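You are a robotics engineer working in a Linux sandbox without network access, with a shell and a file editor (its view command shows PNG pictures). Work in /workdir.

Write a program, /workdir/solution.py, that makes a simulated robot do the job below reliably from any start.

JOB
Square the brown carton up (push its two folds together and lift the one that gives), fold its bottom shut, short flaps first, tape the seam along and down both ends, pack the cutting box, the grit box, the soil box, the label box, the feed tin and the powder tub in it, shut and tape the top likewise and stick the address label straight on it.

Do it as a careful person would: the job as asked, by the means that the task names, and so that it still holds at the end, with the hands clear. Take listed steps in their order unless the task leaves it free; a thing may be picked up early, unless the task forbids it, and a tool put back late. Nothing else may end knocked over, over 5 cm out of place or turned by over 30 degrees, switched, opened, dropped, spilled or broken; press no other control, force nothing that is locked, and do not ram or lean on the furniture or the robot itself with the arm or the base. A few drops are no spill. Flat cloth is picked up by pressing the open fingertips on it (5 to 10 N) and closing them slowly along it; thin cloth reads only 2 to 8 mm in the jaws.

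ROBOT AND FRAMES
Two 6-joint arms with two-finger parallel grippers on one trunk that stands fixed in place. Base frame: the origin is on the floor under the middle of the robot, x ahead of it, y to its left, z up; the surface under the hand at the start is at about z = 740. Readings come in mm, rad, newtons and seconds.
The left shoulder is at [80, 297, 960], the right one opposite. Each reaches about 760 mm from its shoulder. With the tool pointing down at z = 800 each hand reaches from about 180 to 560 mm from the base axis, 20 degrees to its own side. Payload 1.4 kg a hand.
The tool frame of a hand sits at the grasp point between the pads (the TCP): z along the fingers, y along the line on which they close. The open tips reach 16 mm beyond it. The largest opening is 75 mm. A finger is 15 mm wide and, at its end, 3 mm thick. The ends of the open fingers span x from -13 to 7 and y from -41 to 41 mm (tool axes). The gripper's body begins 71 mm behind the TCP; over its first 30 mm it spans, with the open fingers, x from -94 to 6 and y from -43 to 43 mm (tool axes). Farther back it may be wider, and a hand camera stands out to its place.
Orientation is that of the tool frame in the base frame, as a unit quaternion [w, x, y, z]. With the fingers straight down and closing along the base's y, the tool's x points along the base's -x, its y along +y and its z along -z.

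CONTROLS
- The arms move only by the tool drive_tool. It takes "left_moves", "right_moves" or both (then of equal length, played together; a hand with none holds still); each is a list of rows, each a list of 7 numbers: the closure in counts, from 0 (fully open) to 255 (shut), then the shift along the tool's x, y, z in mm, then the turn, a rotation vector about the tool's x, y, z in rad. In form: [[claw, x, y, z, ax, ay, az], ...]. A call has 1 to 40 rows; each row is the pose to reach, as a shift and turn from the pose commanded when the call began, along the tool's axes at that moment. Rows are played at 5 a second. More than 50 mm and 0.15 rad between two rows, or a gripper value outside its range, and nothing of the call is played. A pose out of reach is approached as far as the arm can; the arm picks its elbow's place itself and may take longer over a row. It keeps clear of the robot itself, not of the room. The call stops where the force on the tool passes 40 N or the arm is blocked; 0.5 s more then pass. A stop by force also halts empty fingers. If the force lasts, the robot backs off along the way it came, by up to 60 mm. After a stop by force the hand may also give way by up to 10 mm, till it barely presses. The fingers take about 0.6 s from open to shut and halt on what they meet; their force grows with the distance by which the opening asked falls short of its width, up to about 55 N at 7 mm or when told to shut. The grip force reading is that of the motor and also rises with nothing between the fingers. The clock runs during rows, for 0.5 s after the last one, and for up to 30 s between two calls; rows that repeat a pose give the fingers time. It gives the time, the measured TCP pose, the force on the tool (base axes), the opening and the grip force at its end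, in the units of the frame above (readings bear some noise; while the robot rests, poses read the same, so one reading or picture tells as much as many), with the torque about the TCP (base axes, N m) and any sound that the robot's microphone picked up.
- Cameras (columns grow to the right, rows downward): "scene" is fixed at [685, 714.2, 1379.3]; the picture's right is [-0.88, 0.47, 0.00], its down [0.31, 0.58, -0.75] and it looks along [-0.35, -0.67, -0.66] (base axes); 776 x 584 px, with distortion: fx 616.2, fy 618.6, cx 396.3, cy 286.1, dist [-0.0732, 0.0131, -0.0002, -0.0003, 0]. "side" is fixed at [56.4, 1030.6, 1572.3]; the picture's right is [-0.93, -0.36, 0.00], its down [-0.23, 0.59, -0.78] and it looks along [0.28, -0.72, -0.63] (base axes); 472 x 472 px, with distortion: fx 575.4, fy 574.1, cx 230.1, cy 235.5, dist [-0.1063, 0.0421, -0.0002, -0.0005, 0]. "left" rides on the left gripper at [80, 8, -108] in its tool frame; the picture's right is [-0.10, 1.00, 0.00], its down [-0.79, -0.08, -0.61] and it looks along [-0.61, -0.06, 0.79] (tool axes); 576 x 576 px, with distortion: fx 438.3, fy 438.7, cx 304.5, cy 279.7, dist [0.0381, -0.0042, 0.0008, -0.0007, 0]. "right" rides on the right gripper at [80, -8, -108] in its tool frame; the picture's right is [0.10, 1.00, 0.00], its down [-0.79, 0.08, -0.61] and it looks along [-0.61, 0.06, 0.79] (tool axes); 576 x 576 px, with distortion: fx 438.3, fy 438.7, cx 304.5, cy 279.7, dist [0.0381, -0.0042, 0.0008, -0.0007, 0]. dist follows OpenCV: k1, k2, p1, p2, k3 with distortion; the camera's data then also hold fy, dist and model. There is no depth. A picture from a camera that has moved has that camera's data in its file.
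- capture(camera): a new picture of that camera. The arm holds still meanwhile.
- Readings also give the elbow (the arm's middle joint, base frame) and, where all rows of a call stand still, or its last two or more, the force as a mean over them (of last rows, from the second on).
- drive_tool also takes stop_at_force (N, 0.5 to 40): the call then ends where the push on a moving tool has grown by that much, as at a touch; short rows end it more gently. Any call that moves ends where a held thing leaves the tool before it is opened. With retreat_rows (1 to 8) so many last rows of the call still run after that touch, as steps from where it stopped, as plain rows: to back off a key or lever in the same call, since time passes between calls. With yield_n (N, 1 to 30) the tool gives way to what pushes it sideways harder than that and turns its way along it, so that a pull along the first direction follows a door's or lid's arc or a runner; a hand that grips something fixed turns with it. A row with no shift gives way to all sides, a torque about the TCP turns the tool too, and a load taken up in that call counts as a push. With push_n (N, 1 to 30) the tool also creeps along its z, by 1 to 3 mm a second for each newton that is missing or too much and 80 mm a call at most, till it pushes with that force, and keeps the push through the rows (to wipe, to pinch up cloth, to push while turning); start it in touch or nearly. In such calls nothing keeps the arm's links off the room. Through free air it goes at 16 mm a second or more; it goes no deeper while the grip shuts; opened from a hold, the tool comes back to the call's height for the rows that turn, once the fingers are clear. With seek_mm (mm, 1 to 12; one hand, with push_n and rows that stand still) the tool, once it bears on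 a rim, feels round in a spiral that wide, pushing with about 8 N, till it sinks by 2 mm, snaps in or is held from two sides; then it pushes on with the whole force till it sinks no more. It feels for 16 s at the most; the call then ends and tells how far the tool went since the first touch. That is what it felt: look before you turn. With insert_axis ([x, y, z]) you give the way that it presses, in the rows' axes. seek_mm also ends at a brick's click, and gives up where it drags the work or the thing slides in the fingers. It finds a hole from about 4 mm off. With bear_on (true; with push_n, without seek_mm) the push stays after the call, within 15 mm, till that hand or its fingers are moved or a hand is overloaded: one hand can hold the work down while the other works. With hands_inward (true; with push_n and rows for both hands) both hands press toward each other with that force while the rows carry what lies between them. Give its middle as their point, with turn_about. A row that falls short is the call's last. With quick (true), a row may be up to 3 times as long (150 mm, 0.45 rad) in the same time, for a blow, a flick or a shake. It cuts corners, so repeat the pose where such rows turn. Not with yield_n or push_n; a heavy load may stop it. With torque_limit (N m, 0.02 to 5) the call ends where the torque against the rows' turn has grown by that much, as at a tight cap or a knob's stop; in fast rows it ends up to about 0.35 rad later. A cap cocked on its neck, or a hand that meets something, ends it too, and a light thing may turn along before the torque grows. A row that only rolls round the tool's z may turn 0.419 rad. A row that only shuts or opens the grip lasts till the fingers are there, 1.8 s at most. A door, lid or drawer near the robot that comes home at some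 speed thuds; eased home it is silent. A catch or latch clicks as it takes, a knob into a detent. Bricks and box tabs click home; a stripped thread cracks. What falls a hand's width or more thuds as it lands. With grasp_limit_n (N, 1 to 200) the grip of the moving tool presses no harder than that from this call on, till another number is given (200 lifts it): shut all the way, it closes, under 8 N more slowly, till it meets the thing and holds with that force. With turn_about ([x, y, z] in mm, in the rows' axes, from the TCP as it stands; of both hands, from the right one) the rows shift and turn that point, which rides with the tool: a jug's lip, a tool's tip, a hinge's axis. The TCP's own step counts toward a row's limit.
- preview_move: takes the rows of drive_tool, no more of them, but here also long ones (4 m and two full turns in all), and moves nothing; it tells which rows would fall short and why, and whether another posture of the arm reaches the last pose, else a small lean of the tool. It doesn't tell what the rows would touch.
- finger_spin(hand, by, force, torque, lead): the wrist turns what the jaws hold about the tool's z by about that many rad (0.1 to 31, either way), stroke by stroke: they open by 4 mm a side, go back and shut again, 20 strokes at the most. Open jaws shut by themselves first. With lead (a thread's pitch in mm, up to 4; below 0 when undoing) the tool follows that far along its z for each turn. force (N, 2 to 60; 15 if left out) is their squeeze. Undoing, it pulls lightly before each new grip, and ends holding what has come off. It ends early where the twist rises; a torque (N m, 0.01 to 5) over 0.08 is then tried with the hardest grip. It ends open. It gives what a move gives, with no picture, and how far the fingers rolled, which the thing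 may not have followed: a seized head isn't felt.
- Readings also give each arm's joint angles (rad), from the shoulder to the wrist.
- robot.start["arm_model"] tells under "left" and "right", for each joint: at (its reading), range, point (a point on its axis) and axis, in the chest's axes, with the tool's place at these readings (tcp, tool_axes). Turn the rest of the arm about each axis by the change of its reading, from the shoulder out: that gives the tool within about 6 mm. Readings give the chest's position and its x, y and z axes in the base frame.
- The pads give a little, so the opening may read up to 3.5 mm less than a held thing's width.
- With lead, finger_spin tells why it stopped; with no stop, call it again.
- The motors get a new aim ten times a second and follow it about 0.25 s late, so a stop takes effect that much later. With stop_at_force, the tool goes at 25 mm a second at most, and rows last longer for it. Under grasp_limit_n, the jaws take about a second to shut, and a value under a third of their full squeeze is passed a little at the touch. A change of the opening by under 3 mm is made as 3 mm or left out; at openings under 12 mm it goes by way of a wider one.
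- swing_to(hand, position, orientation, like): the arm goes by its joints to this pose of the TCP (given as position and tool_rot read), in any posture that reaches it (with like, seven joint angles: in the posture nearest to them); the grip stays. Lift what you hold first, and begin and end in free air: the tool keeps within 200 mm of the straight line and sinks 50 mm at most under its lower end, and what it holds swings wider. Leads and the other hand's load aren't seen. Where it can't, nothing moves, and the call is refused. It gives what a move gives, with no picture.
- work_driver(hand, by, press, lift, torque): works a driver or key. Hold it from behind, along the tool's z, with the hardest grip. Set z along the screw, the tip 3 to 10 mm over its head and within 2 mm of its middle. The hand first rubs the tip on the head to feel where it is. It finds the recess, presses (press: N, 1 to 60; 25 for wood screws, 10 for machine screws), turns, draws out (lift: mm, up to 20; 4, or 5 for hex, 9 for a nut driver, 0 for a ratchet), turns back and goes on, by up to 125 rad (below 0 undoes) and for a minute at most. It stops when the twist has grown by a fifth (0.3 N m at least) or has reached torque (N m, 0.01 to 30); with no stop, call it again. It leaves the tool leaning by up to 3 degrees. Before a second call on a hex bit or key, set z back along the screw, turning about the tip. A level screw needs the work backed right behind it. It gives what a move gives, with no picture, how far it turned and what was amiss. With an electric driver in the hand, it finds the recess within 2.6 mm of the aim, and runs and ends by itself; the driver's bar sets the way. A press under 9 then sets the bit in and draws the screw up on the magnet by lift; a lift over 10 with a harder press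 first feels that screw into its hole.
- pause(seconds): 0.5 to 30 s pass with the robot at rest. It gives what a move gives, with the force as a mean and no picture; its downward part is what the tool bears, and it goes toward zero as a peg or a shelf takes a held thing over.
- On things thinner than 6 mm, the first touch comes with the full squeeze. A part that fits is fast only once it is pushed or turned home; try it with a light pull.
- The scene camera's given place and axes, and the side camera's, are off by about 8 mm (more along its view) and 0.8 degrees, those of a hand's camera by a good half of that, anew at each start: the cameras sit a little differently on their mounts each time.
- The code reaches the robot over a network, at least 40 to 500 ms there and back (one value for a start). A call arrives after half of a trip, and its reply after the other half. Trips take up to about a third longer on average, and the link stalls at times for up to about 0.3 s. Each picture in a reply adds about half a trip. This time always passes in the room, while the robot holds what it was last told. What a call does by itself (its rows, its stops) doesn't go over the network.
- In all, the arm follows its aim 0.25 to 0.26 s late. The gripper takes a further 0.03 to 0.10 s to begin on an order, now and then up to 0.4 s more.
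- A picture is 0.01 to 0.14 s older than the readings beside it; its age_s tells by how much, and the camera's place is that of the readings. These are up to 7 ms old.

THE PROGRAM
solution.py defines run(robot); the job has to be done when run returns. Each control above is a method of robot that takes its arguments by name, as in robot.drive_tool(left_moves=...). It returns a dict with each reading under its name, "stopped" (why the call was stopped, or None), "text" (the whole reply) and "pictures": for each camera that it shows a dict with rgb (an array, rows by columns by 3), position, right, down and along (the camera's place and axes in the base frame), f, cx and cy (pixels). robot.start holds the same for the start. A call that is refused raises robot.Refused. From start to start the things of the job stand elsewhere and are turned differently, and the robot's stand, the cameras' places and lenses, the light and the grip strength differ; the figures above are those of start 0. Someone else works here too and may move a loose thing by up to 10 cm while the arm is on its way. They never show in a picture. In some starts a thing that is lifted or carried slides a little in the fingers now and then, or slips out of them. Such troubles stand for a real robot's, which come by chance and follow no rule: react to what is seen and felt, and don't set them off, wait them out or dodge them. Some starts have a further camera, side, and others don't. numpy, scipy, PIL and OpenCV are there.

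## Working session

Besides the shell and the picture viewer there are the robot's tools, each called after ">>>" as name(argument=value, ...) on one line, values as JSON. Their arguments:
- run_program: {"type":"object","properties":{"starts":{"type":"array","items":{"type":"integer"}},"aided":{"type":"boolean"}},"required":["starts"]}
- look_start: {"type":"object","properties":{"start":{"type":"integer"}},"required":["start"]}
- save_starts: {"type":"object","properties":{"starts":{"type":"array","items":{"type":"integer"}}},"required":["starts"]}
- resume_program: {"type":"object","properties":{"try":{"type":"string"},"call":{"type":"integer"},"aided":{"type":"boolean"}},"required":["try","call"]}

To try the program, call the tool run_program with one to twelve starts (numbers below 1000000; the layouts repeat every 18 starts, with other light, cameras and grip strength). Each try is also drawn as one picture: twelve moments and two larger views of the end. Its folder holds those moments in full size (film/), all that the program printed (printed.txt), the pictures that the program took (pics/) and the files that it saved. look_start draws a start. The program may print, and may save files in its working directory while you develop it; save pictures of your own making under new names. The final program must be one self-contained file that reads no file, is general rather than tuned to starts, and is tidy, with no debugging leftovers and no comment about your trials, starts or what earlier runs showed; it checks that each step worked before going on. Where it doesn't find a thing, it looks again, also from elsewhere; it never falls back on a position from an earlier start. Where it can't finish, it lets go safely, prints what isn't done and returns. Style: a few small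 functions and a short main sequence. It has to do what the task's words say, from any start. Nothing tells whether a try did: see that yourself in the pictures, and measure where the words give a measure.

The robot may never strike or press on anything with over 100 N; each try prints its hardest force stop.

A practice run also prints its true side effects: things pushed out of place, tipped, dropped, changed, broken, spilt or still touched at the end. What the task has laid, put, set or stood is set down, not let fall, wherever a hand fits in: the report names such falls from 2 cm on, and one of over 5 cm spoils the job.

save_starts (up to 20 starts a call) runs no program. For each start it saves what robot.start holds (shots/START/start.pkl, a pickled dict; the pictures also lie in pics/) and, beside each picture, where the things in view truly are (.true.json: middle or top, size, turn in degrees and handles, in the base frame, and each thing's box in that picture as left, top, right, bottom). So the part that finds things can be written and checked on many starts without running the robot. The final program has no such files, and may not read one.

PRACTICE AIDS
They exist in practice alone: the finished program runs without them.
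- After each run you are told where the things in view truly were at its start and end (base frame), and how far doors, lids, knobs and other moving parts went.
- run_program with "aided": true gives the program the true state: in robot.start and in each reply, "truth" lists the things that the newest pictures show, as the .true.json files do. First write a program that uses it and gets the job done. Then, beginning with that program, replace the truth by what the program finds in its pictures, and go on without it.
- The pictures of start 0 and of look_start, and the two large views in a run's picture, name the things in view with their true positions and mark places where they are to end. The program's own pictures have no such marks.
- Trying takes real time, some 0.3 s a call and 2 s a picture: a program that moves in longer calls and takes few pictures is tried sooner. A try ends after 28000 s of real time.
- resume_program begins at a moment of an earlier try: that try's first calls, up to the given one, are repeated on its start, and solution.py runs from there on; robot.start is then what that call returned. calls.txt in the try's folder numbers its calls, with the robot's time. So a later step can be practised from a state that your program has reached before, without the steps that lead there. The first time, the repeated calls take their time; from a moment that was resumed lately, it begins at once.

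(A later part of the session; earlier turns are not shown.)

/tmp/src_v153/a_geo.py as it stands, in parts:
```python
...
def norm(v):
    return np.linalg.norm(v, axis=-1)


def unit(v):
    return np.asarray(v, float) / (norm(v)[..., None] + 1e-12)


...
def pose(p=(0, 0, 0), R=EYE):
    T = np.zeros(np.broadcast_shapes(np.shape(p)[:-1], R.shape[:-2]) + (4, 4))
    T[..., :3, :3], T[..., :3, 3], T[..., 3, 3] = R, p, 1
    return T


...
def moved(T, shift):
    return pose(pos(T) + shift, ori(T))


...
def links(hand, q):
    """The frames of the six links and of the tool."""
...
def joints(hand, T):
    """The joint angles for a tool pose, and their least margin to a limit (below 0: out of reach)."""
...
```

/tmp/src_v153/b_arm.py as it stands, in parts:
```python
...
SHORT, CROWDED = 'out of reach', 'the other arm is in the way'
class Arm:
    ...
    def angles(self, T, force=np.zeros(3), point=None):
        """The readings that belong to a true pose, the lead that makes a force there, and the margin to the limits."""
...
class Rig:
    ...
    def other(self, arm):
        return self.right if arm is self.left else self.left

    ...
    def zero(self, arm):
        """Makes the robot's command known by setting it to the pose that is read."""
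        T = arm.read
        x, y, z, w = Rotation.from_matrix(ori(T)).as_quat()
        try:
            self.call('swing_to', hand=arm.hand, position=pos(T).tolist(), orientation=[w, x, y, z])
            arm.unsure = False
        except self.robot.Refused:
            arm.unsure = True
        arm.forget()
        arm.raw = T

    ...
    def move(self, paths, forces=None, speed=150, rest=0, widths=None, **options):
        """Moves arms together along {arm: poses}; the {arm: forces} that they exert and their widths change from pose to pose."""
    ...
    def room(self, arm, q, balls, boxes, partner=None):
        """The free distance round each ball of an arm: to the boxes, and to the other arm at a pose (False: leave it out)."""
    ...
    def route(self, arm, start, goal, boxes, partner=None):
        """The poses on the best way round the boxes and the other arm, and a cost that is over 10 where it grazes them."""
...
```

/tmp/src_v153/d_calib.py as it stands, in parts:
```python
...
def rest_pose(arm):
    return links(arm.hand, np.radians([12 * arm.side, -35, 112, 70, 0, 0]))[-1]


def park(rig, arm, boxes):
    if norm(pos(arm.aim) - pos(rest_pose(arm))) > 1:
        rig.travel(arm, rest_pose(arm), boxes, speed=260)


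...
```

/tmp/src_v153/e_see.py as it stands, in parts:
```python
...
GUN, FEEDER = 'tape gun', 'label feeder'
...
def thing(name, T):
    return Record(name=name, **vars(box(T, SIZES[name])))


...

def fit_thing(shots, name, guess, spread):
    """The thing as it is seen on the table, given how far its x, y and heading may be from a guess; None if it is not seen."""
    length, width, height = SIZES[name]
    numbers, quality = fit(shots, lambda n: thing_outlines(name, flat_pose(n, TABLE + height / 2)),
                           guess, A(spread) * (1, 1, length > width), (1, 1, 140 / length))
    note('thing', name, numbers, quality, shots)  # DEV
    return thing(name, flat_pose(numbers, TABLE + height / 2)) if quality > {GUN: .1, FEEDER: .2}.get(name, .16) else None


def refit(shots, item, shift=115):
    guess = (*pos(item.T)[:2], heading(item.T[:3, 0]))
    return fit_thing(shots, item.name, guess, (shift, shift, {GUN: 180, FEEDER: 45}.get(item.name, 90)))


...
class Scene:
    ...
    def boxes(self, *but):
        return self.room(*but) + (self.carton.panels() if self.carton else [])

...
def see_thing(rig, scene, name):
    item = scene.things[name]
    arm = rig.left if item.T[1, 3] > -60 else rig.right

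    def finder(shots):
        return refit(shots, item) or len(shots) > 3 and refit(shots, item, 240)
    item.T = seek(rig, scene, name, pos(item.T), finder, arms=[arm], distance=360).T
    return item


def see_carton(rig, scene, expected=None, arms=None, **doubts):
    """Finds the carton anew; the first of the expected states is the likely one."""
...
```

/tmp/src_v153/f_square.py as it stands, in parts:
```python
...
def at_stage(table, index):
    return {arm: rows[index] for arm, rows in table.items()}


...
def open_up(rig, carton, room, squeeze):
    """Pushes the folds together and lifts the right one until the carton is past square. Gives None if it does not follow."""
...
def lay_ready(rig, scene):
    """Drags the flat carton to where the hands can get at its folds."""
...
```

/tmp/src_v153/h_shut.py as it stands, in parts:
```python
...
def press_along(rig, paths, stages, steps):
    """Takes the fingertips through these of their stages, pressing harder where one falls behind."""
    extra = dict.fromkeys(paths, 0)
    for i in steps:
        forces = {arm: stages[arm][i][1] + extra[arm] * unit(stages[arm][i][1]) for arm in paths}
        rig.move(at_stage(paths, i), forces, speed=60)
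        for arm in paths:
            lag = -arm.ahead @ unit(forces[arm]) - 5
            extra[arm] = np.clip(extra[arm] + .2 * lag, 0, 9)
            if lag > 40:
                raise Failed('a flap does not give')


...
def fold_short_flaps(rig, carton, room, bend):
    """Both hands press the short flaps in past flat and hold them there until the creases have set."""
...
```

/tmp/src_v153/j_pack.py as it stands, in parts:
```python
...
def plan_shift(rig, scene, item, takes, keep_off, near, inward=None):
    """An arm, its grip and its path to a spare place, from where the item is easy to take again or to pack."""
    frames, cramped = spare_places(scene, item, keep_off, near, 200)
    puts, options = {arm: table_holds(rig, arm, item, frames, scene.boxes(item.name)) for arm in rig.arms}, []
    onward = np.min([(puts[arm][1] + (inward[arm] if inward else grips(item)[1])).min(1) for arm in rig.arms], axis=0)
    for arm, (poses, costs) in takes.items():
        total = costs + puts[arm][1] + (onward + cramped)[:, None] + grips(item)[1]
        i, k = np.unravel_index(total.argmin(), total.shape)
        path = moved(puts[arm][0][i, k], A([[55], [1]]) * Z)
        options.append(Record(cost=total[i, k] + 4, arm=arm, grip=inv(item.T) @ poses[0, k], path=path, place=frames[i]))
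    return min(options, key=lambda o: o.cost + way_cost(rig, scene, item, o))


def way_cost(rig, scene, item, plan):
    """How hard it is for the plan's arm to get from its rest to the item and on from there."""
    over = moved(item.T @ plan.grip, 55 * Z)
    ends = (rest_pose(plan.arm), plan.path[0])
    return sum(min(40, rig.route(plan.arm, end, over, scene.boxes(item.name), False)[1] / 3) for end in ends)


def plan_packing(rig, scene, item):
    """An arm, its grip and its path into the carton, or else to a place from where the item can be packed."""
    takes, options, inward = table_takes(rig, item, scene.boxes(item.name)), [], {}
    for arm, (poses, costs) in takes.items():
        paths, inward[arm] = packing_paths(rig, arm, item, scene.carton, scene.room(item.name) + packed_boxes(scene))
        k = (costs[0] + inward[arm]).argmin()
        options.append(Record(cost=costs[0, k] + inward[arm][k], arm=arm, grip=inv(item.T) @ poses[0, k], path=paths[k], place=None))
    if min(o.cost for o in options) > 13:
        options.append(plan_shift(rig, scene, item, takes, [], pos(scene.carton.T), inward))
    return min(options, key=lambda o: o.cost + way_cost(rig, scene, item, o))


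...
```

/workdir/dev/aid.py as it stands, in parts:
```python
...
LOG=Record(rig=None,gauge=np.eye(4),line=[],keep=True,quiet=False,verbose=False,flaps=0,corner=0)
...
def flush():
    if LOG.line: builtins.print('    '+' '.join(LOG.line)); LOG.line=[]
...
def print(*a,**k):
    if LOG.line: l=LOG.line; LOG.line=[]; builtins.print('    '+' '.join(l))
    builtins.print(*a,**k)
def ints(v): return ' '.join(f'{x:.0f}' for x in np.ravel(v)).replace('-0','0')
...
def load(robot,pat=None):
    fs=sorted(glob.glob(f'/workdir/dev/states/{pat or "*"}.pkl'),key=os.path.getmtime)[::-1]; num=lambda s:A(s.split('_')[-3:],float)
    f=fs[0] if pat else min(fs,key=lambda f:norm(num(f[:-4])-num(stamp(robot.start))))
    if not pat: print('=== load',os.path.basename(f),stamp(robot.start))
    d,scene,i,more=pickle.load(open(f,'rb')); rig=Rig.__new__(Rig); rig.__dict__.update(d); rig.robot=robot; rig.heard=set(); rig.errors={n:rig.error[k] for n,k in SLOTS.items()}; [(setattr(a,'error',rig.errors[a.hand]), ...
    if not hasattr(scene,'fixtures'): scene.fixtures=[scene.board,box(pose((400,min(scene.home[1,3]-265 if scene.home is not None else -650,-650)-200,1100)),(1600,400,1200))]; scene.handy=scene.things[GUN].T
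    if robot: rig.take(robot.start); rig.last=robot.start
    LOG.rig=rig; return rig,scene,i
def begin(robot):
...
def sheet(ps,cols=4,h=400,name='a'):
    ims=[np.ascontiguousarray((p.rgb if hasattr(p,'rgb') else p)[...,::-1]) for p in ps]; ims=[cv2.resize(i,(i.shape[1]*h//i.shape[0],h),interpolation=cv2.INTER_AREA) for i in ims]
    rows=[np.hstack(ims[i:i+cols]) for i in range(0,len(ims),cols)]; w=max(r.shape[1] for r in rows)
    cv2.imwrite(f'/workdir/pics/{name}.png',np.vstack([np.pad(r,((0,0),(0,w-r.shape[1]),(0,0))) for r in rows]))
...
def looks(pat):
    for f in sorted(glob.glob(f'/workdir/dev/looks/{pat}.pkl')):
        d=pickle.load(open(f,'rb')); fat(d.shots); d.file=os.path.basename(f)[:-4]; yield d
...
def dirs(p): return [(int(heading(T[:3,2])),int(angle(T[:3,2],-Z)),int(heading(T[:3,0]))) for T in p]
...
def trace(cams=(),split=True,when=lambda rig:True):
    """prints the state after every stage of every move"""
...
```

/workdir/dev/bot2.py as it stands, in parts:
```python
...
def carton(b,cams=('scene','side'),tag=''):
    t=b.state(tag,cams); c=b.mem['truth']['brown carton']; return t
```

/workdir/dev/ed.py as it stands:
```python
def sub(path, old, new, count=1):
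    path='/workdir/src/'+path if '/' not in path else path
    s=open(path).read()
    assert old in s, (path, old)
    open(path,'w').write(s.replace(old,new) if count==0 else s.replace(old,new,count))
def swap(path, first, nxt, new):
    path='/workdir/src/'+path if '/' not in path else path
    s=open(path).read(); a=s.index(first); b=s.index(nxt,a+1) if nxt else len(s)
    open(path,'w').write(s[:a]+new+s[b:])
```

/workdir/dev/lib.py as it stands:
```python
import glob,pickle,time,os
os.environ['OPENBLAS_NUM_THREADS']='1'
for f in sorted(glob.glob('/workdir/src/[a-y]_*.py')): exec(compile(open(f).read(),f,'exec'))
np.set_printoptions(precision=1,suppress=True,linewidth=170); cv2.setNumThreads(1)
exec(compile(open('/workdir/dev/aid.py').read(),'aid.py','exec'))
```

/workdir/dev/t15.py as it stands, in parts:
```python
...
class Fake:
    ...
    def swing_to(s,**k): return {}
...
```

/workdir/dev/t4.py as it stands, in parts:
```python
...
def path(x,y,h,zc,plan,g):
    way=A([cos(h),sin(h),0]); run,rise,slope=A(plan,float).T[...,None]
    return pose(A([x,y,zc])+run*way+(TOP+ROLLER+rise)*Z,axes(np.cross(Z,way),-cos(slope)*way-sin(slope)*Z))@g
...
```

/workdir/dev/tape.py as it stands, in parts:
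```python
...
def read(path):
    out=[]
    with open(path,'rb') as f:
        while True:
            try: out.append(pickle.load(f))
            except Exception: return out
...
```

View /workdir/pics/a.png

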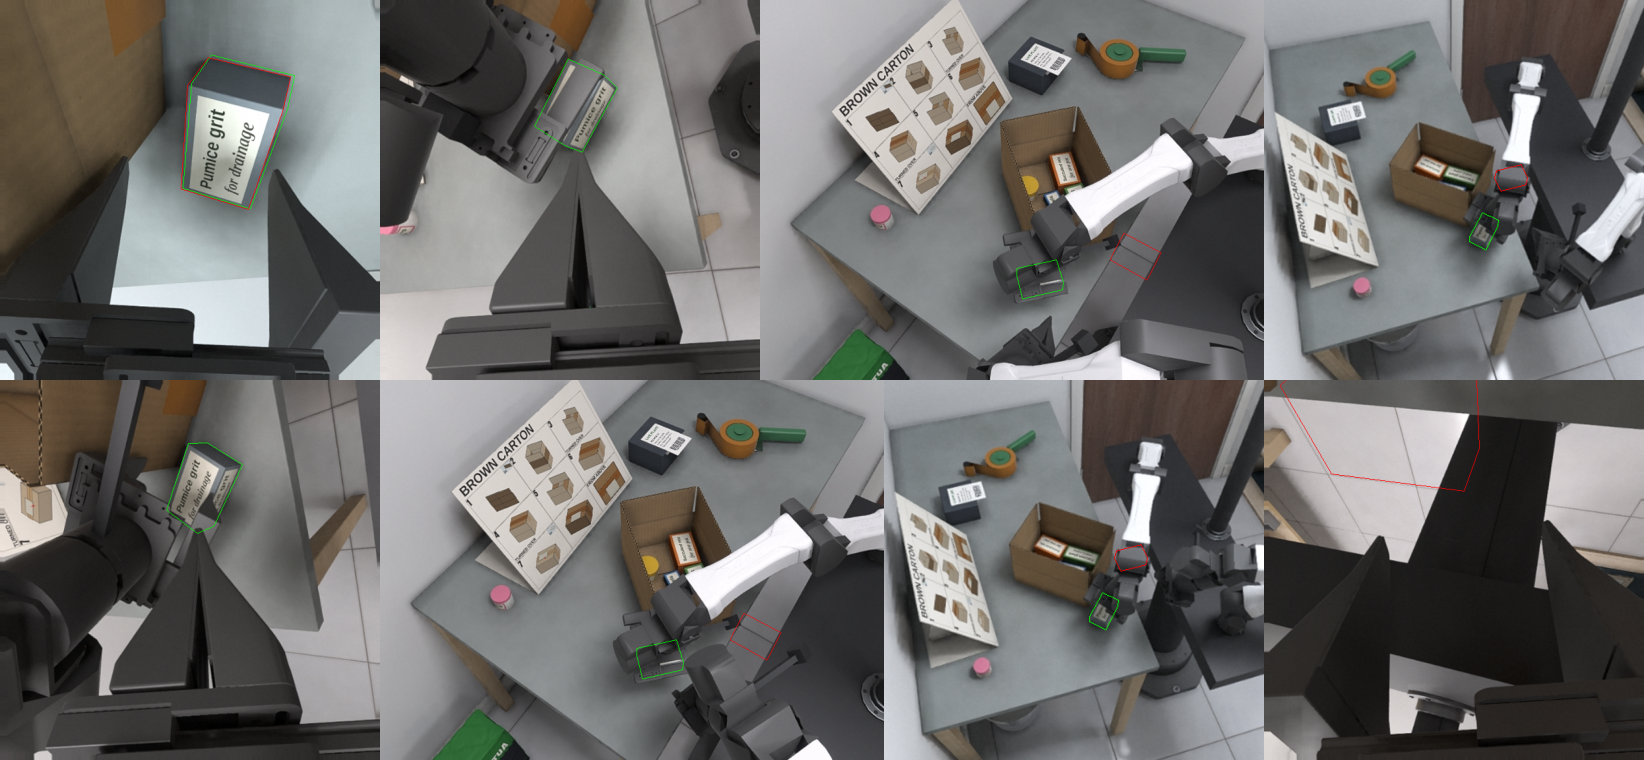

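```bash
cd /workdir/dev; ls ../runs/153_start46/film ../runs/153_start46/pics | tail -30 | tr '\n' ' '; cat > t21.py <<'E'
from lib import *
rig,scene,i=load(None,'10-1567_7_*')
d=list(looks('10-1567_0608*carton'))[0]; scene.carton=d.found; print(pos(d.found.T),d.found.flaps)
import lib
def close_in(rig,paths,stages):
    for arm,p in paths.items(): print(arm.hand,dirs(p)); np.set_printoptions(precision=2); print(arm.angles(p)[0], arm.angles(moved(p[0], 15 * Z - 18 * unit(stages[arm][1][1]))))
    raise SystemExit
lib.close_in=close_in
fold_short_flaps(rig,scene.carton,scene.room(),122)
E
python3 t21.py; grep -n 'def park' -A16 ../src/d_calib.py; grep -n 'def rest_pose' -A6 ../src/d_calib.py;  grep -n 'def look' -A22 ../src/d_calib.py
```

```text
585_scene.json 585_scene.png 586_side.json 586_side.png 589_right.json 589_right.png 610_left.json 610_left.png 612_right.json 612_right.png 613_scene.json 613_scene.png 614_side.json 614_side.png 629_left.json 629_left.png 631_right.json 631_right.png 632_scene.json 632_scene.png 633_side.json 633_side.png 646_left.json 646_left.png 648_right.json 648_right.png 649_scene.json 649_scene.png 650_side.json 650_side.png [410.1 -60.7 792.3] [90.  90.  90.  90.   1.6 16.9 -1.1  0.3]
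    tip:5 tip:5 tip:5 tip:5
left [(-14, 77, 89), (-14, 77, 89), (-21, 68, 94), (-37, 45, 128), (-32, 16, 137), (0, 5, 144), (0, 5, 144), (52, 13, 152)]
[[-1.26  0.25  2.69 -0.96  1.01  0.39]
 [-1.23  0.26  2.63 -0.93  0.98  0.41]
 [-1.11  0.15  2.54 -0.6   0.69  0.32]
 [-0.87  0.16  2.18  0.03  0.19  0.01]
 [-0.83  0.59  1.47  0.82  0.1  -0.1 ]
 [-0.81  0.93  0.99  1.19  0.09 -0.2 ]
 [-0.81  0.91  1.08  1.12  0.1  -0.2 ]
 [-0.86  1.    0.96  1.25  0.26 -0.41]] (array([-1.3 ,  0.11,  2.74, -0.85,  1.04,  0.36]), array([0., 0., 0., 0., 0., 0.]), np.float64(0.3158587450352939))
right [(87, 53, -155), (87, 53, -155), (87, 53, -155), (100, 46, -146), (100, 46, -146), (100, 46, -146), (100, 46, -146), (100, 46, -146)]
[[ 0.04  0.88  1.02  1.08  0.95 -0.55]
 [ 0.07  0.8   1.15  1.    0.94 -0.51]
 [ 0.1   0.73  1.3   0.87  0.94 -0.45]
 [ 0.19  0.86  1.07  1.15  0.82 -0.53]
 [ 0.22  0.82  1.23  1.    0.82 -0.48]
 [ 0.22  0.84  1.29  0.91  0.82 -0.48]
 [ 0.21  0.88  1.28  0.9   0.82 -0.49]
 [ 0.2   0.92  1.24  0.91  0.82 -0.51]] (array([ 0.01,  0.97,  0.79,  1.26,  0.95, -0.6 ]), array([0., 0., 0., 0., 0., 0.]), np.float64(0.2781924829900484))
190:def park(rig, arm, boxes):
191-    if norm(pos(arm.aim) - pos(rest_pose(arm))) > 1:
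192-        rig.travel(arm, rest_pose(arm), boxes, speed=260)
193-
194-
195-def survey(rig):
196-    """Pictures of the table from all cameras, with the hands in many postures well above it."""
197-    unknown, shots = [box(pose((450, 0, 790)), (900, 1600, 140)), box(pose((780, 0, 900)), (400, 1600, 400))], []
198-    park(rig, rig.left, unknown)
199-    for arm in (rig.right, rig.left):
200-        for q in np.radians(SURVEY[arm.hand]):
201-            rig.travel(arm, links(arm.hand, q)[-1], unknown, speed=260, rest=1)
202-            shots.append(rig.shoot(arm.hand))
203-        park(rig, arm, unknown)
204-    return shots + [rig.shoot(name) for name in rig.fixed]
205-
206-
186:def rest_pose(arm):
187-    return links(arm.hand, np.radians([12 * arm.side, -35, 112, 70, 0, 0]))[-1]
188-
189-
190-def park(rig, arm, boxes):
191-    if norm(pos(arm.aim) - pos(rest_pose(arm))) > 1:
192-        rig.travel(arm, rest_pose(arm), boxes, speed=260)
65:def look_alikes(s, t):
66-    gaps = np.sqrt(np.maximum(2 - 2 * s.looks @ t.looks.T, 0))
67-    best, two = gaps.argmin(1), np.partition(gaps, 1, axis=1)
68-    mine = np.flatnonzero((gaps.argmin(0)[best] == np.arange(len(best))) & (two[:, 0] < np.minimum(.8 * two[:, 1], .5)))
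69-    return mine, best[mine]
70-
71-
72-def tracks(shots, matches, tolerance):
73-    """Features seen in three or more shots, as arrays of shot, feature and ray."""
74-    firsts, pairs = np.cumsum([0] + [len(s.spots) for s in shots]), []
75-    for (i, j), (a, b) in matches.items():
76-        if len(a) < 8:
77-            continue
78-        s, t = shots[i], shots[j]
79-        ways = np.vstack([s.spots[a] @ ori(s.T).T, t.spots[b] @ ori(t.T).T])
80-        origins, groups = np.repeat([pos(s.T), pos(t.T)], len(a), 0), np.tile(np.arange(len(a)), 2)
81-        points = cross_rays(origins, ways, groups)
82-        good = (angle(points[groups] - origins, ways).reshape(2, -1).max(0) < tolerance)
83-        good &= (points[:, 2] > 600) & (points[:, 0] > 150) & (np.abs(points).max(1) < 1300)
84-        a, b = a[good], b[good]
85-        if tolerance > 1:
86-            agreed = cv2.findEssentialMat(s.spots[a, :2], t.spots[b, :2], EYE, cv2.RANSAC, .999, .002)[1] if len(a) > 14 else None
87-            if agreed is None or agreed.sum() < 15:
--
207:def look(rig, arm, target, distance, boxes, bearing):
208-    """A picture of the target from a hand's camera, taken as nearly as may be along the bearing."""
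209-    ways = A(list(itertools.product(range(-120, 121, 15), range(35, 86, 10), range(0, 360, 15))), float)
210-    ways = ways[np.abs(ways[:, 0] - bearing) <= 75]
211-    R = turn(Z, ways[:, 0]) @ turn(Y, ways[:, 1]) @ axes(X, -Y) @ turn(Z, ways[:, 2])
212-    poses = pose(target - distance * R[:, :, 2], R @ turn(X, -14.)) @ inv(arm.seat)
213-    cost = 3 * rig.strain(arm, poses, boxes, point=3 * BEYOND) + norm((ways[:, :2] - (bearing, 55)) / (25, 15)) ** 2
214-    rig.travel(arm, poses[(cost + apart(ori(poses), ori(arm.aim)) / 90).argmin()], boxes, speed=260, rest=1)
215-    return rig.shoot(arm.hand)
```

```bash
cd /workdir/dev; cat > exp.py <<'E'
from lib import *
def run(robot):
    np.set_printoptions(precision=3)
    s=robot.start
    print(s['text'])
    r=robot.pause(seconds=.5); print(r['text'])
    w,x,y,z=r['left_tool_rot']; T=pose(r['left_position'],Rotation.from_quat([x,y,z,w]).as_matrix()); print(joints('left',T))
    ps=[robot.capture(camera=c)['pictures'][c]['rgb'] for c in ('scene','side','left')]
    sheet(ps,cols=3,h=500)
    r=robot.drive_tool(left_moves=[[255,*(ori(T).T@Z*k),0,0,0] for k in (10,20,30)]); print(r['text'])
E
rm -f log* ../pics/a.png
```

```text
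(no output)
```

>>> resume_program(try="153_start46", call=625, aided=true)

```text
start 46: the program ran to its end; ended at 1154 s after 5 calls; force stops 1, the hardest at 45 N; side effects: pk carton left top is still touched; pk carton right top is still touched; picture: runs/154_start46/film.png
truly, at the start (base frame, mm): brown carton middle [451.0, -159.0, 742.0], turned -103.0 degrees; cutting box middle [323.0, 193.0, 760.0], turned 44.0 degrees; brown carton inside top [408.0, -149.0, 828.0], turned -103.0 degrees; grit box middle [359.0, 61.0, 759.0], turned 5.0 degrees; soil box middle [485.0, 51.0, 760.0], turned -71.0 degrees; label box middle [461.0, 162.0, 752.0], turned -23.0 degrees; feed tin middle [563.0, 178.0, 759.0], turned -150.0 degrees; powder tub middle [715.0, 197.0, 760.0], turned 168.0 degrees; address label middle [654.0, -393.0, 815.0], turned -88.0 degrees; brown carton front bottom flap middle [360.0, -138.0, 742.0], turned to 0.0 degrees (shut 90.0, open 0.0); brown carton left bottom flap middle [372.0, -105.0, 749.0], turned to 0.0 degrees (shut 90.0, open 0.0); brown carton back bottom flap middle [322.0, -304.0, 752.0], turned to 0.0 degrees (shut 90.0, open 0.0); brown carton left wall middle [459.0, -125.0, 749.0], turned to 2.0 degrees (shut 90.0, open 0.0); brown carton back wall middle [413.0, -325.0, 752.0], turned to 178.0 degrees (shut 90.0, open 0.0); brown carton front top flap middle [543.0, -181.0, 742.0], turned to 0.0 degrees (shut 90.0, open 0.0); brown carton left top flap middle [547.0, -145.0, 749.0], turned to 0.0 degrees (shut 90.0, open 0.0)
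truly, at the end (base frame, mm): brown carton middle [492.0, 1.0, 792.0], turned -41.0 degrees; cutting box middle [370.0, -77.0, 767.0], turned -38.0 degrees; brown carton inside top [436.0, -65.0, 748.0], turned -41.0 degrees; grit box middle [454.0, -6.0, 765.0], turned -42.0 degrees; soil box middle [446.0, -143.0, 767.0], turned -46.0 degrees; label box middle [413.0, -55.0, 758.0], turned -36.0 degrees; feed tin middle [500.0, -57.0, 766.0], turned -172.0 degrees; powder tub middle [514.0, -112.0, 767.0], turned 166.0 degrees; address label middle [654.0, -393.0, 815.0], turned -88.0 degrees; brown carton right top flap middle [524.0, -141.0, 882.0], turned to 2.5 degrees (shut 90.0, open 0.0); brown carton right wall middle [525.0, -143.0, 792.0], turned to 92.1 degrees (shut 90.0, open 0.0); brown carton left top flap middle [342.0, 16.0, 882.0], turned to 1.5 degrees (shut 90.0, open 0.0); brown carton right bottom flap middle [494.0, -113.0, 745.0], turned to 89.7 degrees (shut 90.0, open 0.0); brown carton left wall middle [341.0, 17.0, 792.0], turned to 92.1 degrees (shut 90.0, open 0.0); brown carton back top flap middle [382.0, -117.0, 884.0], turned to 16.3 degrees (shut 90.0, open 0.0); brown carton front top flap middle [492.0, 1.0, 886.0], turned to 0.4 degrees (shut 90.0, open 0.0)
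truly, parts that move: brown carton front bottom flap turns from 90 (shut) to 0 (open) degrees: 0 at the start, -2.9 to 90.4 on the way, 90 at the end; brown carton left bottom flap turns from 90 (shut) to 0 (open) degrees: 0 at the start, 0 to 157.6 on the way, 89.7 at the end; brown carton back bottom flap turns from 90 (shut) to 0 (open) degrees: 0 at the start, -2.4 to 90.4 on the way, 90 at the end; brown carton left wall turns from 90 (shut) to 0 (open) degrees: 2 at the start, 2 to 135 on the way, 92.1 at the end; brown carton back wall turns from 90 (shut) to 0 (open) degrees: 178 at the start, 45 to 178 on the way, 87.9 at the end; brown carton front top flap turns from 90 (shut) to 0 (open) degrees: 0 at the start, 0 to 1.6 on the way, 0.4 at the end; brown carton left top flap turns from 90 (shut) to 0 (open) degrees: 0 at the start, -7 to 1.6 on the way, 1.5 at the end; brown carton back top flap turns from 90 (shut) to 0 (open) degrees: 0 at the start, -0.4 to 34.4 on the way, 16.3 at the end
```

```bash
cd /workdir; cat dev/log* | cut -c1-400 | grep -v '^right\|^chest'
```

```text
clock: 1151.4
left_position: [275.4, 53.5, 912.7]
left_tool_rot: [-0.166, 0.341, 0.921, 0.094]
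left_ft_force: [-0.3, -1.0, 1.3]
left_ft_torque: [-0.17, -0.08, -0.04]
left_width: 0.0
left_grasp_force: 38.8
left_joint angles: [0.84, 0.785, 0.0, 1.133, 1.606, 1.581, 0.133]
left_elbow: [198.0, 146.0, 1147.1]
stops so far: 1, the hardest at 45 N
clock: 1152.9
left_position: [275.6, 53.3, 912.6]
left_tool_rot: [-0.165, 0.341, 0.921, 0.094]
left_ft_force: [-0.2, -0.1, 2.0]
left_mean force: [0.14, -0.56, 2.15]
left_ft_torque: [-0.15, -0.06, -0.01]
left_width: 0.0
left_grasp_force: 39.0
left_joint angles: [0.84, 0.785, 0.0, 1.133, 1.604, 1.581, 0.133]
left_elbow: [198.0, 146.0, 1147.1]
stops so far: 1, the hardest at 45 N
(array([-0.841,  0.786,  1.132,  1.605,  0.012, -0.134]), np.float64(-0.06883267847117702))
clock: 1154.1
left_position: [275.7, 53.2, 912.6]
left_tool_rot: [-0.164, 0.341, 0.921, 0.093]
left_ft_force: [0.0, -0.7, 2.2]
left_ft_torque: [-0.15, -0.07, -0.03]
left_width: 0.0
left_grasp_force: 38.8
left_joint angles: [0.84, 0.785, 0.0, 1.133, 1.604, 1.581, 0.133]
left_elbow: [198.0, 146.0, 1147.1]
left hand out of reach, approached as far as the arm can: row 1 (row 1: joint 4 at its end (1 is at the shoulder); short by 10.0 mm and 0.0 rad)
left joints allow a turn about the tool's z of: [0.0, 0.0]
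stops so far: 1, the hardest at 45 N
```

View /workdir/pics/a.png

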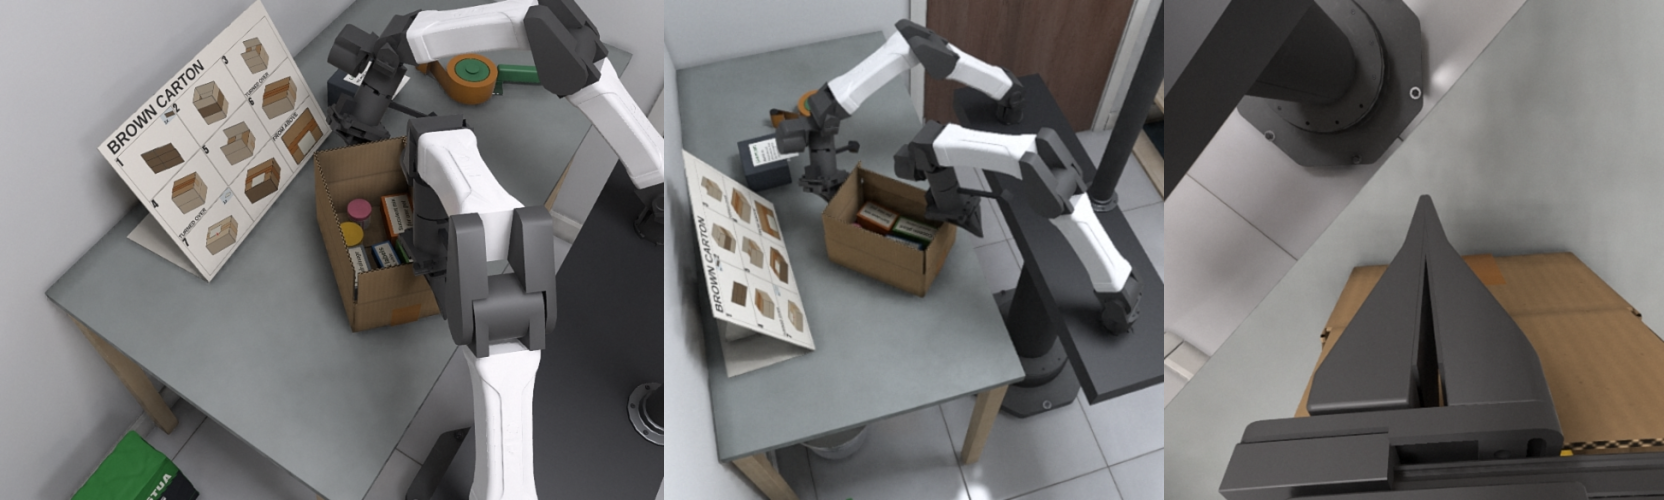

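```bash
cd /workdir/dev; cat > exp.py <<'E'
from lib import *
def run(robot):
    np.set_printoptions(precision=3)
    r=robot.pause(seconds=.5)
    def P(r):
        w,x,y,z=r['left_tool_rot']; return pose(r['left_position'],Rotation.from_quat([x,y,z,w]).as_matrix())
    for m in (0.01,):
        T=links('left',np.clip(joints('left',P(r))[0],LOW+m,HIGH-m))[-1]; x,y,z,w=Rotation.from_matrix(ori(T)).as_quat()
        try: r=robot.swing_to(hand='left',position=pos(T).tolist(),orientation=[w,x,y,z]); print(pos(T),joints('left',P(r)),r['text'])
        except robot.Refused as e: print('refused',e)
    r=robot.drive_tool(left_moves=[[255,*(ori(T).T@Z*k),0,0,0] for k in (10,20,30)]); print(r['text'])
E
rm -f log* ../pics/a.png
```

```text
(no output)
```

>>> resume_program(try="153_start46", call=625, aided=true)

```text
start 46: the program ran to its end; ended at 1154 s after 3 calls; force stops 0; side effects: pk carton left top is still touched; pk carton right top is still touched; picture: runs/155_start46/film.png
truly, at the start (base frame, mm): brown carton middle [451.0, -159.0, 742.0], turned -103.0 degrees; cutting box middle [323.0, 193.0, 760.0], turned 44.0 degrees; brown carton inside top [408.0, -149.0, 828.0], turned -103.0 degrees; grit box middle [359.0, 61.0, 759.0], turned 5.0 degrees; soil box middle [485.0, 51.0, 760.0], turned -71.0 degrees; label box middle [461.0, 162.0, 752.0], turned -23.0 degrees; feed tin middle [563.0, 178.0, 759.0], turned -150.0 degrees; powder tub middle [715.0, 197.0, 760.0], turned 168.0 degrees; address label middle [654.0, -393.0, 815.0], turned -88.0 degrees; brown carton front bottom flap middle [360.0, -138.0, 742.0], turned to 0.0 degrees (shut 90.0, open 0.0); brown carton left bottom flap middle [372.0,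 -105.0, 749.0], turned to 0.0 degrees (shut 90.0, open 0.0); brown carton back bottom flap middle [322.0, -304.0, 752.0], turned to 0.0 degrees (shut 90.0, open 0.0); brown carton left wall middle [459.0, -125.0, 749.0], turned to 2.0 degrees (shut 90.0, open 0.0); brown carton back wall middle [413.0, -325.0, 752.0], turned to 178.0 degrees (shut 90.0, open 0.0); brown carton front top flap middle [543.0, -181.0, 742.0], turned to 0.0 degrees (shut 90.0, open 0.0); brown carton left top flap middle [547.0, -145.0, 749.0], turned to 0.0 degrees (shut 90.0, open 0.0)
truly, at the end (base frame, mm): brown carton middle [492.0, 1.0, 792.0], turned -41.0 degrees; cutting box middle [370.0, -77.0, 767.0], turned -38.0 degrees; brown carton inside top [436.0, -65.0, 748.0], turned -41.0 degrees; grit box middle [454.0, -6.0, 765.0], turned -42.0 degrees; soil box middle [446.0, -143.0, 767.0], turned -46.0 degrees; label box middle [413.0, -55.0, 758.0], turned -36.0 degrees; feed tin middle [500.0, -57.0, 766.0], turned -172.0 degrees; powder tub middle [514.0, -112.0, 767.0], turned 166.0 degrees; address label middle [654.0, -393.0, 815.0], turned -88.0 degrees; brown carton right top flap middle [524.0, -141.0, 882.0], turned to 2.5 degrees (shut 90.0, open 0.0); brown carton right wall middle [525.0, -143.0, 792.0], turned to 92.1 degrees (shut 90.0, open 0.0); brown carton left top flap middle [342.0, 16.0, 882.0], turned to 1.5 degrees (shut 90.0, open 0.0); brown carton right bottom flap middle [494.0, -113.0, 745.0], turned to 89.7 degrees (shut 90.0, open 0.0); brown carton left wall middle [341.0, 17.0, 792.0], turned to 92.1 degrees (shut 90.0, open 0.0); brown carton back top flap middle [382.0, -117.0, 884.0], turned to 16.3 degrees (shut 90.0, open 0.0); brown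 carton front top flap middle [492.0, 1.0, 886.0], turned to 0.4 degrees (shut 90.0, open 0.0)
truly, parts that move: brown carton front bottom flap turns from 90 (shut) to 0 (open) degrees: 0 at the start, 0 to 0 on the way, 0 at the end; brown carton left bottom flap turns from 90 (shut) to 0 (open) degrees: 0 at the start, 0 to 0 on the way, 0 at the end; brown carton back bottom flap turns from 90 (shut) to 0 (open) degrees: 0 at the start, 0 to 0 on the way, 0 at the end; brown carton left wall turns from 90 (shut) to 0 (open) degrees: 2 at the start, 2 to 92.1 on the way, 92.1 at the end; brown carton back wall turns from 90 (shut) to 0 (open) degrees: 178 at the start, 178 to 178 on the way, 178 at the end; brown carton front top flap turns from 90 (shut) to 0 (open) degrees: 0 at the start, 0 to 0.4 on the way, 0.4 at the end; brown carton left top flap turns from 90 (shut) to 0 (open) degrees: 0 at the start, 0 to 1.5 on the way, 1.5 at the end; brown carton right top flap turns from 90 (shut) to 0 (open) degrees: 2.5 at the start, 2.5 to 2.5 on the way, 2.5 at the end
```

```bash
cd /workdir; cat dev/log* | cut -c1-400 | grep -v '^right\|^chest'
```

```text
[286.731  40.865 903.002] (array([-0.839,  0.787,  1.128,  1.596,  0.008, -0.128]), np.float64(-0.0604278081106977)) clock: 1153.7
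left_position: [277.4, 51.3, 911.8]
left_tool_rot: [-0.161, 0.343, 0.921, 0.089]
left_ft_force: [1.2, -1.7, 3.1]
left_ft_torque: [-0.19, -0.14, 0.01]
left_width: 0.0
left_grasp_force: 38.9
left_joint angles: [0.84, 0.785, 0.0, 1.129, 1.595, 1.58, 0.129]
left_elbow: [198.0, 146.0, 1147.1]
stops so far: 1, the hardest at 45 N
clock: 1154.5
left_position: [277.0, 51.8, 912.1]
left_tool_rot: [-0.162, 0.343, 0.921, 0.09]
left_ft_force: [-3.5, 3.0, 1.5]
left_ft_torque: [-0.11, -0.11, -0.01]
left_width: 0.0
left_grasp_force: 38.6
left_joint angles: [0.84, 0.787, 0.0, 1.129, 1.599, 1.58, 0.129]
left_elbow: [197.9, 146.0, 1146.0]
left hand out of reach, approached as far as the arm can: row 1 (row 1: joint 4 at its end (1 is at the shoulder); short by 6.0 mm and 0.0 rad)
left joints allow a turn about the tool's z of: [2.269, -1.92]
stops so far: 1, the hardest at 45 N
```

```bash
cd /workdir/dev; cat > t21.py <<'E'
from lib import *
import collections
R=collections.defaultdict(list)
fs=sorted(glob.glob('looks/*thing.pkl'),key=os.path.getmtime)[-900:]
for f in fs:
    d=pickle.load(open(f,'rb'))
    if d.true is None: continue
    e=norm(d.found[:2]-pos(d.true)[:2])
    R[d.name,len(d.shots)>1].append((e,d.quality))
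for k,v in sorted(R.items()):
    v=A(v); g=v[v[:,0]<12,1]; b=v[v[:,0]>=12]
    print(k,len(g),ints(100*np.percentile(g,[0,3,10,50])) if len(g) else '', '| bad',' '.join(f'{e:.0f}:{100*q:.0f}' for e,q in b[np.argsort(-b[:,1])][:10]))
E
python3 t21.py; for d in /tmp/logs1*; do cat $d/log* ; done | awk '/^5 turn_over/{f=1;next} /^6 pack/{f=0} /^===/{f=0;t=$2} f&&/guess/{print t, $0}' | sed 's/| seen.*//' | grep -v 'c3[0-9][0-9] at 477' | awk '{$2="";print}' | sed 's/k[0-9]* f\[.*\]//' | head -40
```

```text
('cutting box', False) 20 32 36 41 44 | bad 39:28 34:27 34:20 39:18 38:17
('cutting box', True) 8 32 32 33 42 | bad 
('feed tin', False) 27 24 25 27 33 | bad 13:26
('feed tin', True) 2 33 33 33 36 | bad 
('grit box', False) 40 24 30 35 41 | bad 142:23 21:22 22:20 15:18
('grit box', True) 9 19 21 27 34 | bad 211:21 114:14 195:13
('label box', False) 32 40 40 41 46 | bad 37:25 37:21
('label box', True) 5 25 25 26 30 | bad 
('label feeder', True) 16 25 39 56 60 | bad 26:28 358:15 358:15 355:14 352:13 354:13 372:13 18:13 368:13 355:12
('powder tub', False) 30 24 25 27 30 | bad 33:23
('powder tub', True) 7 11 12 12 23 | bad 
('soil box', False) 23 40 41 42 45 | bad 39:39 25:24 35:15 55:15 89:15
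('soil box', True) 4 28 28 29 36 | bad 27:14 27:14 27:13 27:13 20:10 19:10 19:10 19:9 20:9
('tape gun', False) 101 31 32 36 43 | bad 12:38 14:29 39:14 49:11 54:9
('tape gun', True) 54 13 14 17 22 | bad 15:15 105:10 33:8 54:7 39:7
17-677  at 475 -10 h104  | guess -73 -50 -36 r95
17-677  at 395 -66 h141  | guess 7 6 -36 r90
17-677  at 372 -90 h141  | guess 30 30 -36 r90
04-6170  at 371 -83 h143  | guess 41 23 0 r5
04-6170  at 420 -55 h141  | guess -8 -5 0 r3
06--1532  at 384 -7 h146  | guess -2 -3 0 r4
10-1567  at 359 -82 h129  | guess 53 22 0 r9
07-5000  at 426 -40 h137  | guess -14 -20 0 r1
09-1396  at 413 -66 h139  | guess -1 6 0 r1
09-1396  at 420 -51 h140  | guess -8 -9 0 r2
13-2602  at 377 -94 h152  | guess 55 34 0 r14
13-2602  at 448 -110 h72 k2 | guess -18 -5 0 r18
08-5974  at 429 -53 h139  | guess -7 -7 0 r1
```

```bash
cd /workdir/dev; cat > /tmp/e.py <<'E'
from ed import *
sub('b_arm.py','''        """Makes the robot's command known by setting it to the pose that is read."""
        T = arm.read
''','''        """Makes the robot's command known by setting it to the pose that is read, as far as the joints' limits allow."""
        T = links(arm.hand, np.clip(joints(arm.hand, arm.read)[0], LOW + .01, HIGH - .01))[-1]
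''')
sub('h_shut.py','''        rig.move(at_stage(paths, i), forces, speed=60)
''','''        stopped = rig.move(at_stage(paths, i), forces, speed=60) not in (None, SHORT, CROWDED)
''')
sub('h_shut.py','if lag > 40:','if stopped or lag > 40:')
sub('e_see.py','def fit_thing(shots, name, guess, spread):','def fit_thing(shots, name, guess, spread, strict=1.):')
sub('e_see.py','if quality > {GUN: .1,','if quality / strict > {GUN: .1,')
sub('e_see.py','def refit(shots, item, shift=115):','def refit(shots, item, shift=115, strict=1.):')
sub('e_see.py','.get(item.name, 90)))','.get(item.name, 90)), strict)')
sub('e_see.py','''    arm = rig.left if item.T[1, 3] > -60 else rig.right

    def finder(shots):
        return refit(shots, item) or len(shots) > 3 and refit(shots, item, 240)
''','''    arm, other = rig.arms if item.T[1, 3] > -60 and not rig.left.force.any() else rig.arms[::-1]
    if not other.force.any():
        park(rig, other, scene.boxes())

    def finder(shots):
        return refit(shots, item) or len(shots) > 3 and refit(shots, item, 240, 1.4)
''')
sub('j_pack.py','''    if min(o.cost for o in options) > 13:
        options.append(plan_shift(rig, scene, item, takes, [], pos(scene.carton.T), inward))
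    return min(options, key=lambda o: o.cost + way_cost(rig, scene, item, o))
''','''    best = cheapest(rig, scene, item, options)
    return best if best.cost < 15 else min(best, plan_shift(rig, scene, item, takes, [], pos(scene.carton.T), inward), key=lambda o: o.cost)
''')
sub('j_pack.py','''    return min(options, key=lambda o: o.cost + way_cost(rig, scene, item, o))
''','''    return cheapest(rig, scene, item, options)
''')
swap('j_pack.py','def way_cost','def plan_packing','''def cheapest(rig, scene, item, plans):
    """The best of the plans, counting how hard it is for the arm to get from its rest to the item and on from there."""
    for plan in plans:
        over = moved(item.T @ plan.grip, 55 * Z)
        plan.cost += sum(min(40, rig.route(plan.arm, end, over, scene.boxes(item.name), False)[1] / 3) for end in (rest_pose(plan.arm), plan.path[0]))
    return min(plans, key=lambda plan: plan.cost)


''')
E
PYTHONPATH=. python3 /tmp/e.py; f=$(grep -l '=== 08-5974' log*); cut -c1-700 $f | sed -n '3,12p;/^6 pack/,/^7 /p'; ls -t states | grep '^08-5974' | head -11
```

```text
08-5974_11_877_1534.80_373.9_307.9.pkl
08-5974_10_825_1453.10_264.9_506.6.pkl
08-5974_9_791_1401.00_304.4_527.2.pkl
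08-5974_8_710_1261.90_296.8_286.9.pkl
08-5974_7_690_1220.60_244.2_264.9.pkl
08-5974_6_492_865.40_256.1_282.6.pkl
08-5974_5_454_797.40_299.5_498.7.pkl
08-5974_4_384_657.60_296.4_264.5.pkl
08-5974_3_363_611.70_288.0_248.3.pkl
08-5974_2_339_561.40_288.1_251.9.pkl
08-5974_1_75_130.00_243.2_249.8.pkl
```

View /workdir/runs/153_start44/film.png

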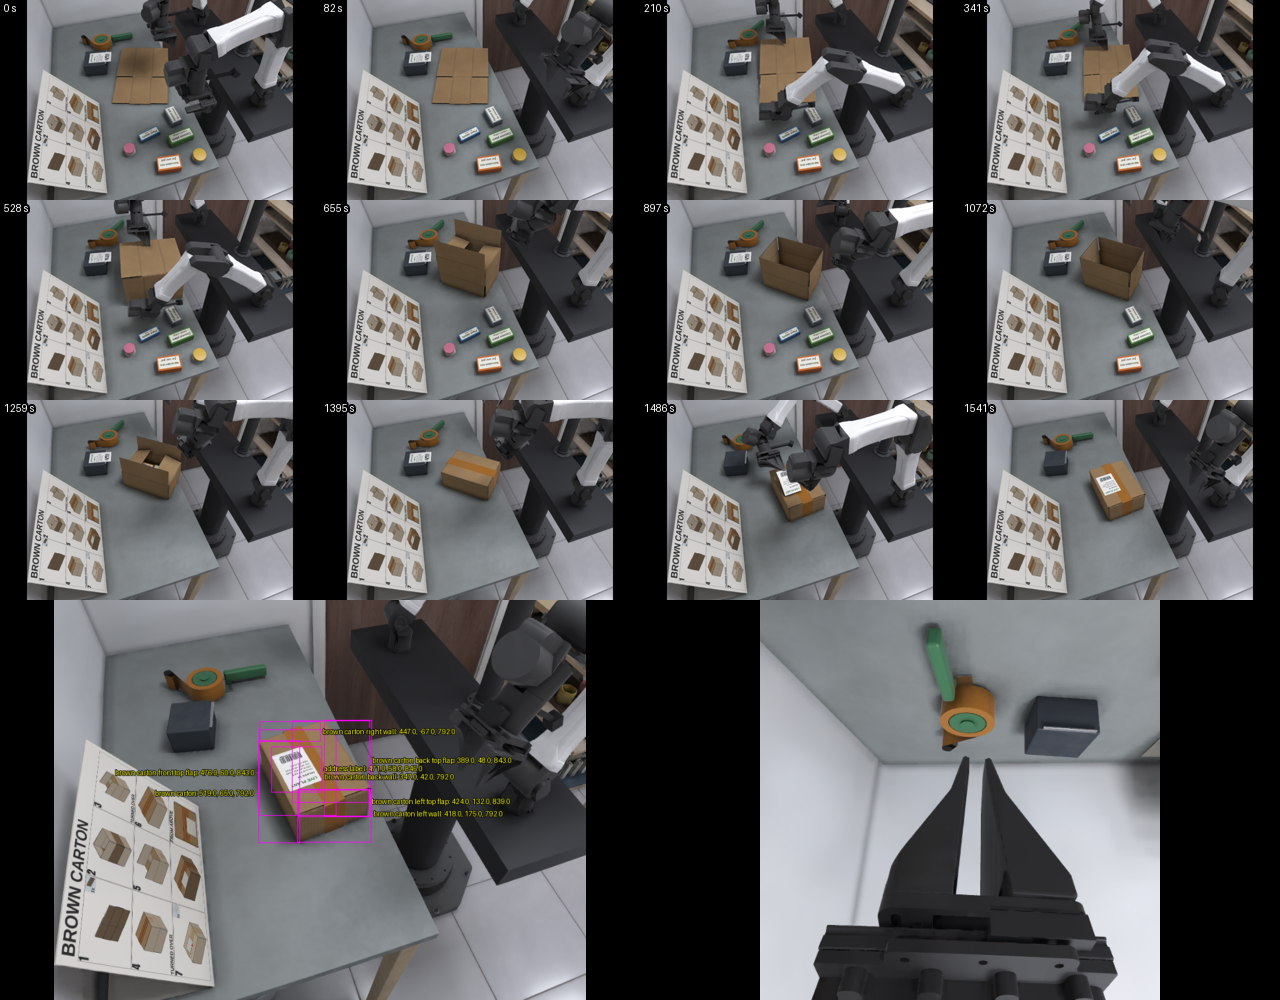

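```bash
cd /workdir/dev; cat > exp.py <<'E'
from lib import *
def run(robot):
    rig,scene,i=begin(robot)
    see_carton(rig,scene); lay_ready(rig,scene)
    LOG.verbose=True
    trace(cams=('scene',),split=True,when=lambda r: r.left.force.any() or r.right.force.any())
    print(open_up(rig,scene.carton,scene.room(),26))
    flush(); sheet(rig.shots[:15],cols=5,h=280)
E
rm -f log* ../pics/a.png
```

```text
(no output)
```

>>> resume_program(try="153_start44", call=75, aided=true)

```text
start 44: the program ran to its end; ended at 208 s after 108 calls; force stops 0; side effects: none; picture: runs/156_start44/film.png
truly, at the start (base frame, mm): brown carton middle [486.0, -33.0, 742.0], turned -108.0 degrees; cutting box middle [404.0, 311.0, 760.0], turned 5.0 degrees; brown carton inside top [444.0, -19.0, 828.0], turned -108.0 degrees; grit box middle [399.0, 203.0, 759.0], turned -82.0 degrees; soil box middle [487.0, 405.0, 760.0], turned -9.0 degrees; label box middle [524.0, 255.0, 752.0], turned 12.0 degrees; feed tin middle [362.0, 410.0, 759.0], turned 39.0 degrees; powder tub middle [618.0, 302.0, 760.0], turned 150.0 degrees; address label middle [658.0, -227.0, 815.0], turned -101.0 degrees; brown carton back bottom flap middle [344.0, -165.0, 752.0], turned to 0.0 degrees (shut 90.0, open 0.0); brown carton front bottom flap middle [397.0, -4.0, 742.0], turned to 0.0 degrees (shut 90.0, open 0.0); brown carton left bottom flap middle [412.0, 28.0, 749.0], turned to 0.0 degrees (shut 90.0, open 0.0); brown carton back wall middle [433.0, -194.0, 752.0], turned to 178.0 degrees (shut 90.0, open 0.0); brown carton left wall middle [497.0, 0.0, 749.0], turned to 2.0 degrees (shut 90.0, open 0.0); brown carton back top flap middle [522.0, -224.0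, 752.0], turned to 0.0 degrees (shut 90.0, open 0.0); brown carton front top flap middle [575.0, -62.0, 742.0], turned to 0.0 degrees (shut 90.0, open 0.0)
truly, at the end (base frame, mm): brown carton middle [432.0, 16.0, 742.0], turned -98.0 degrees; cutting box middle [404.0, 311.0, 760.0], turned 5.0 degrees; brown carton inside top [388.0, 22.0, 828.0], turned -98.0 degrees; grit box middle [401.0, 218.0, 759.0], turned -89.0 degrees; soil box middle [487.0, 405.0, 760.0], turned -9.0 degrees; label box middle [524.0, 255.0, 752.0], turned 12.0 degrees; feed tin middle [362.0, 410.0, 759.0], turned 39.0 degrees; powder tub middle [618.0, 302.0, 760.0], turned 150.0 degrees; address label middle [658.0, -227.0, 815.0], turned -101.0 degrees; brown carton right wall middle [405.0, -188.0, 745.0], turned to 2.0 degrees (shut 90.0, open 0.0); brown carton back wall middle [409.0, -153.0, 752.0], turned to 178.0 degrees (shut 90.0, open 0.0); brown carton right bottom flap middle [316.0, -176.0, 745.0], turned to 0.0 degrees (shut 90.0, open 0.0); brown carton back top flap middle [502.0, -165.0, 751.0], turned to 0.3 degrees (shut 90.0, open 0.0); brown carton back bottom flap middle [316.0, -140.0, 751.0], turned to 0.3 degrees (shut 90.0, open 0.0); brown carton left wall middle [436.0, 51.0, 749.0], turned to 2.0 degrees (shut 90.0, open 0.0); brown carton left top flap middle [526.0, 39.0, 749.0], turned to -0.6 degrees (shut 90.0, open 0.0)
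truly, parts that move: brown carton back bottom flap turns from 90 (shut) to 0 (open) degrees: 0 at the start, 0 to 0.3 on the way, 0.3 at the end; brown carton front bottom flap turns from 90 (shut) to 0 (open) degrees: 0 at the start, 0 to 0.1 on the way, 0.1 at the end; brown carton left bottom flap turns from 90 (shut) to 0 (open) degrees: 0 at the start, 0 to 0.2 on the way, 0.2 at the end; brown carton back wall turns from 90 (shut) to 0 (open) degrees: 178 at the start, 177.8 to 178 on the way, 178 at the end; brown carton left wall turns from 90 (shut) to 0 (open) degrees: 2 at the start, 2 to 2.2 on the way, 2 at the end; brown carton back top flap turns from 90 (shut) to 0 (open) degrees: 0 at the start, 0 to 0.3 on the way, 0.3 at the end; brown carton front top flap turns from 90 (shut) to 0 (open) degrees: 0 at the start, 0 to 0 on the way, 0 at the end; brown carton left top flap turns from 90 (shut) to 0 (open) degrees: 0 at the start, -0.6 to 0 on the way, -0.6 at the end
```

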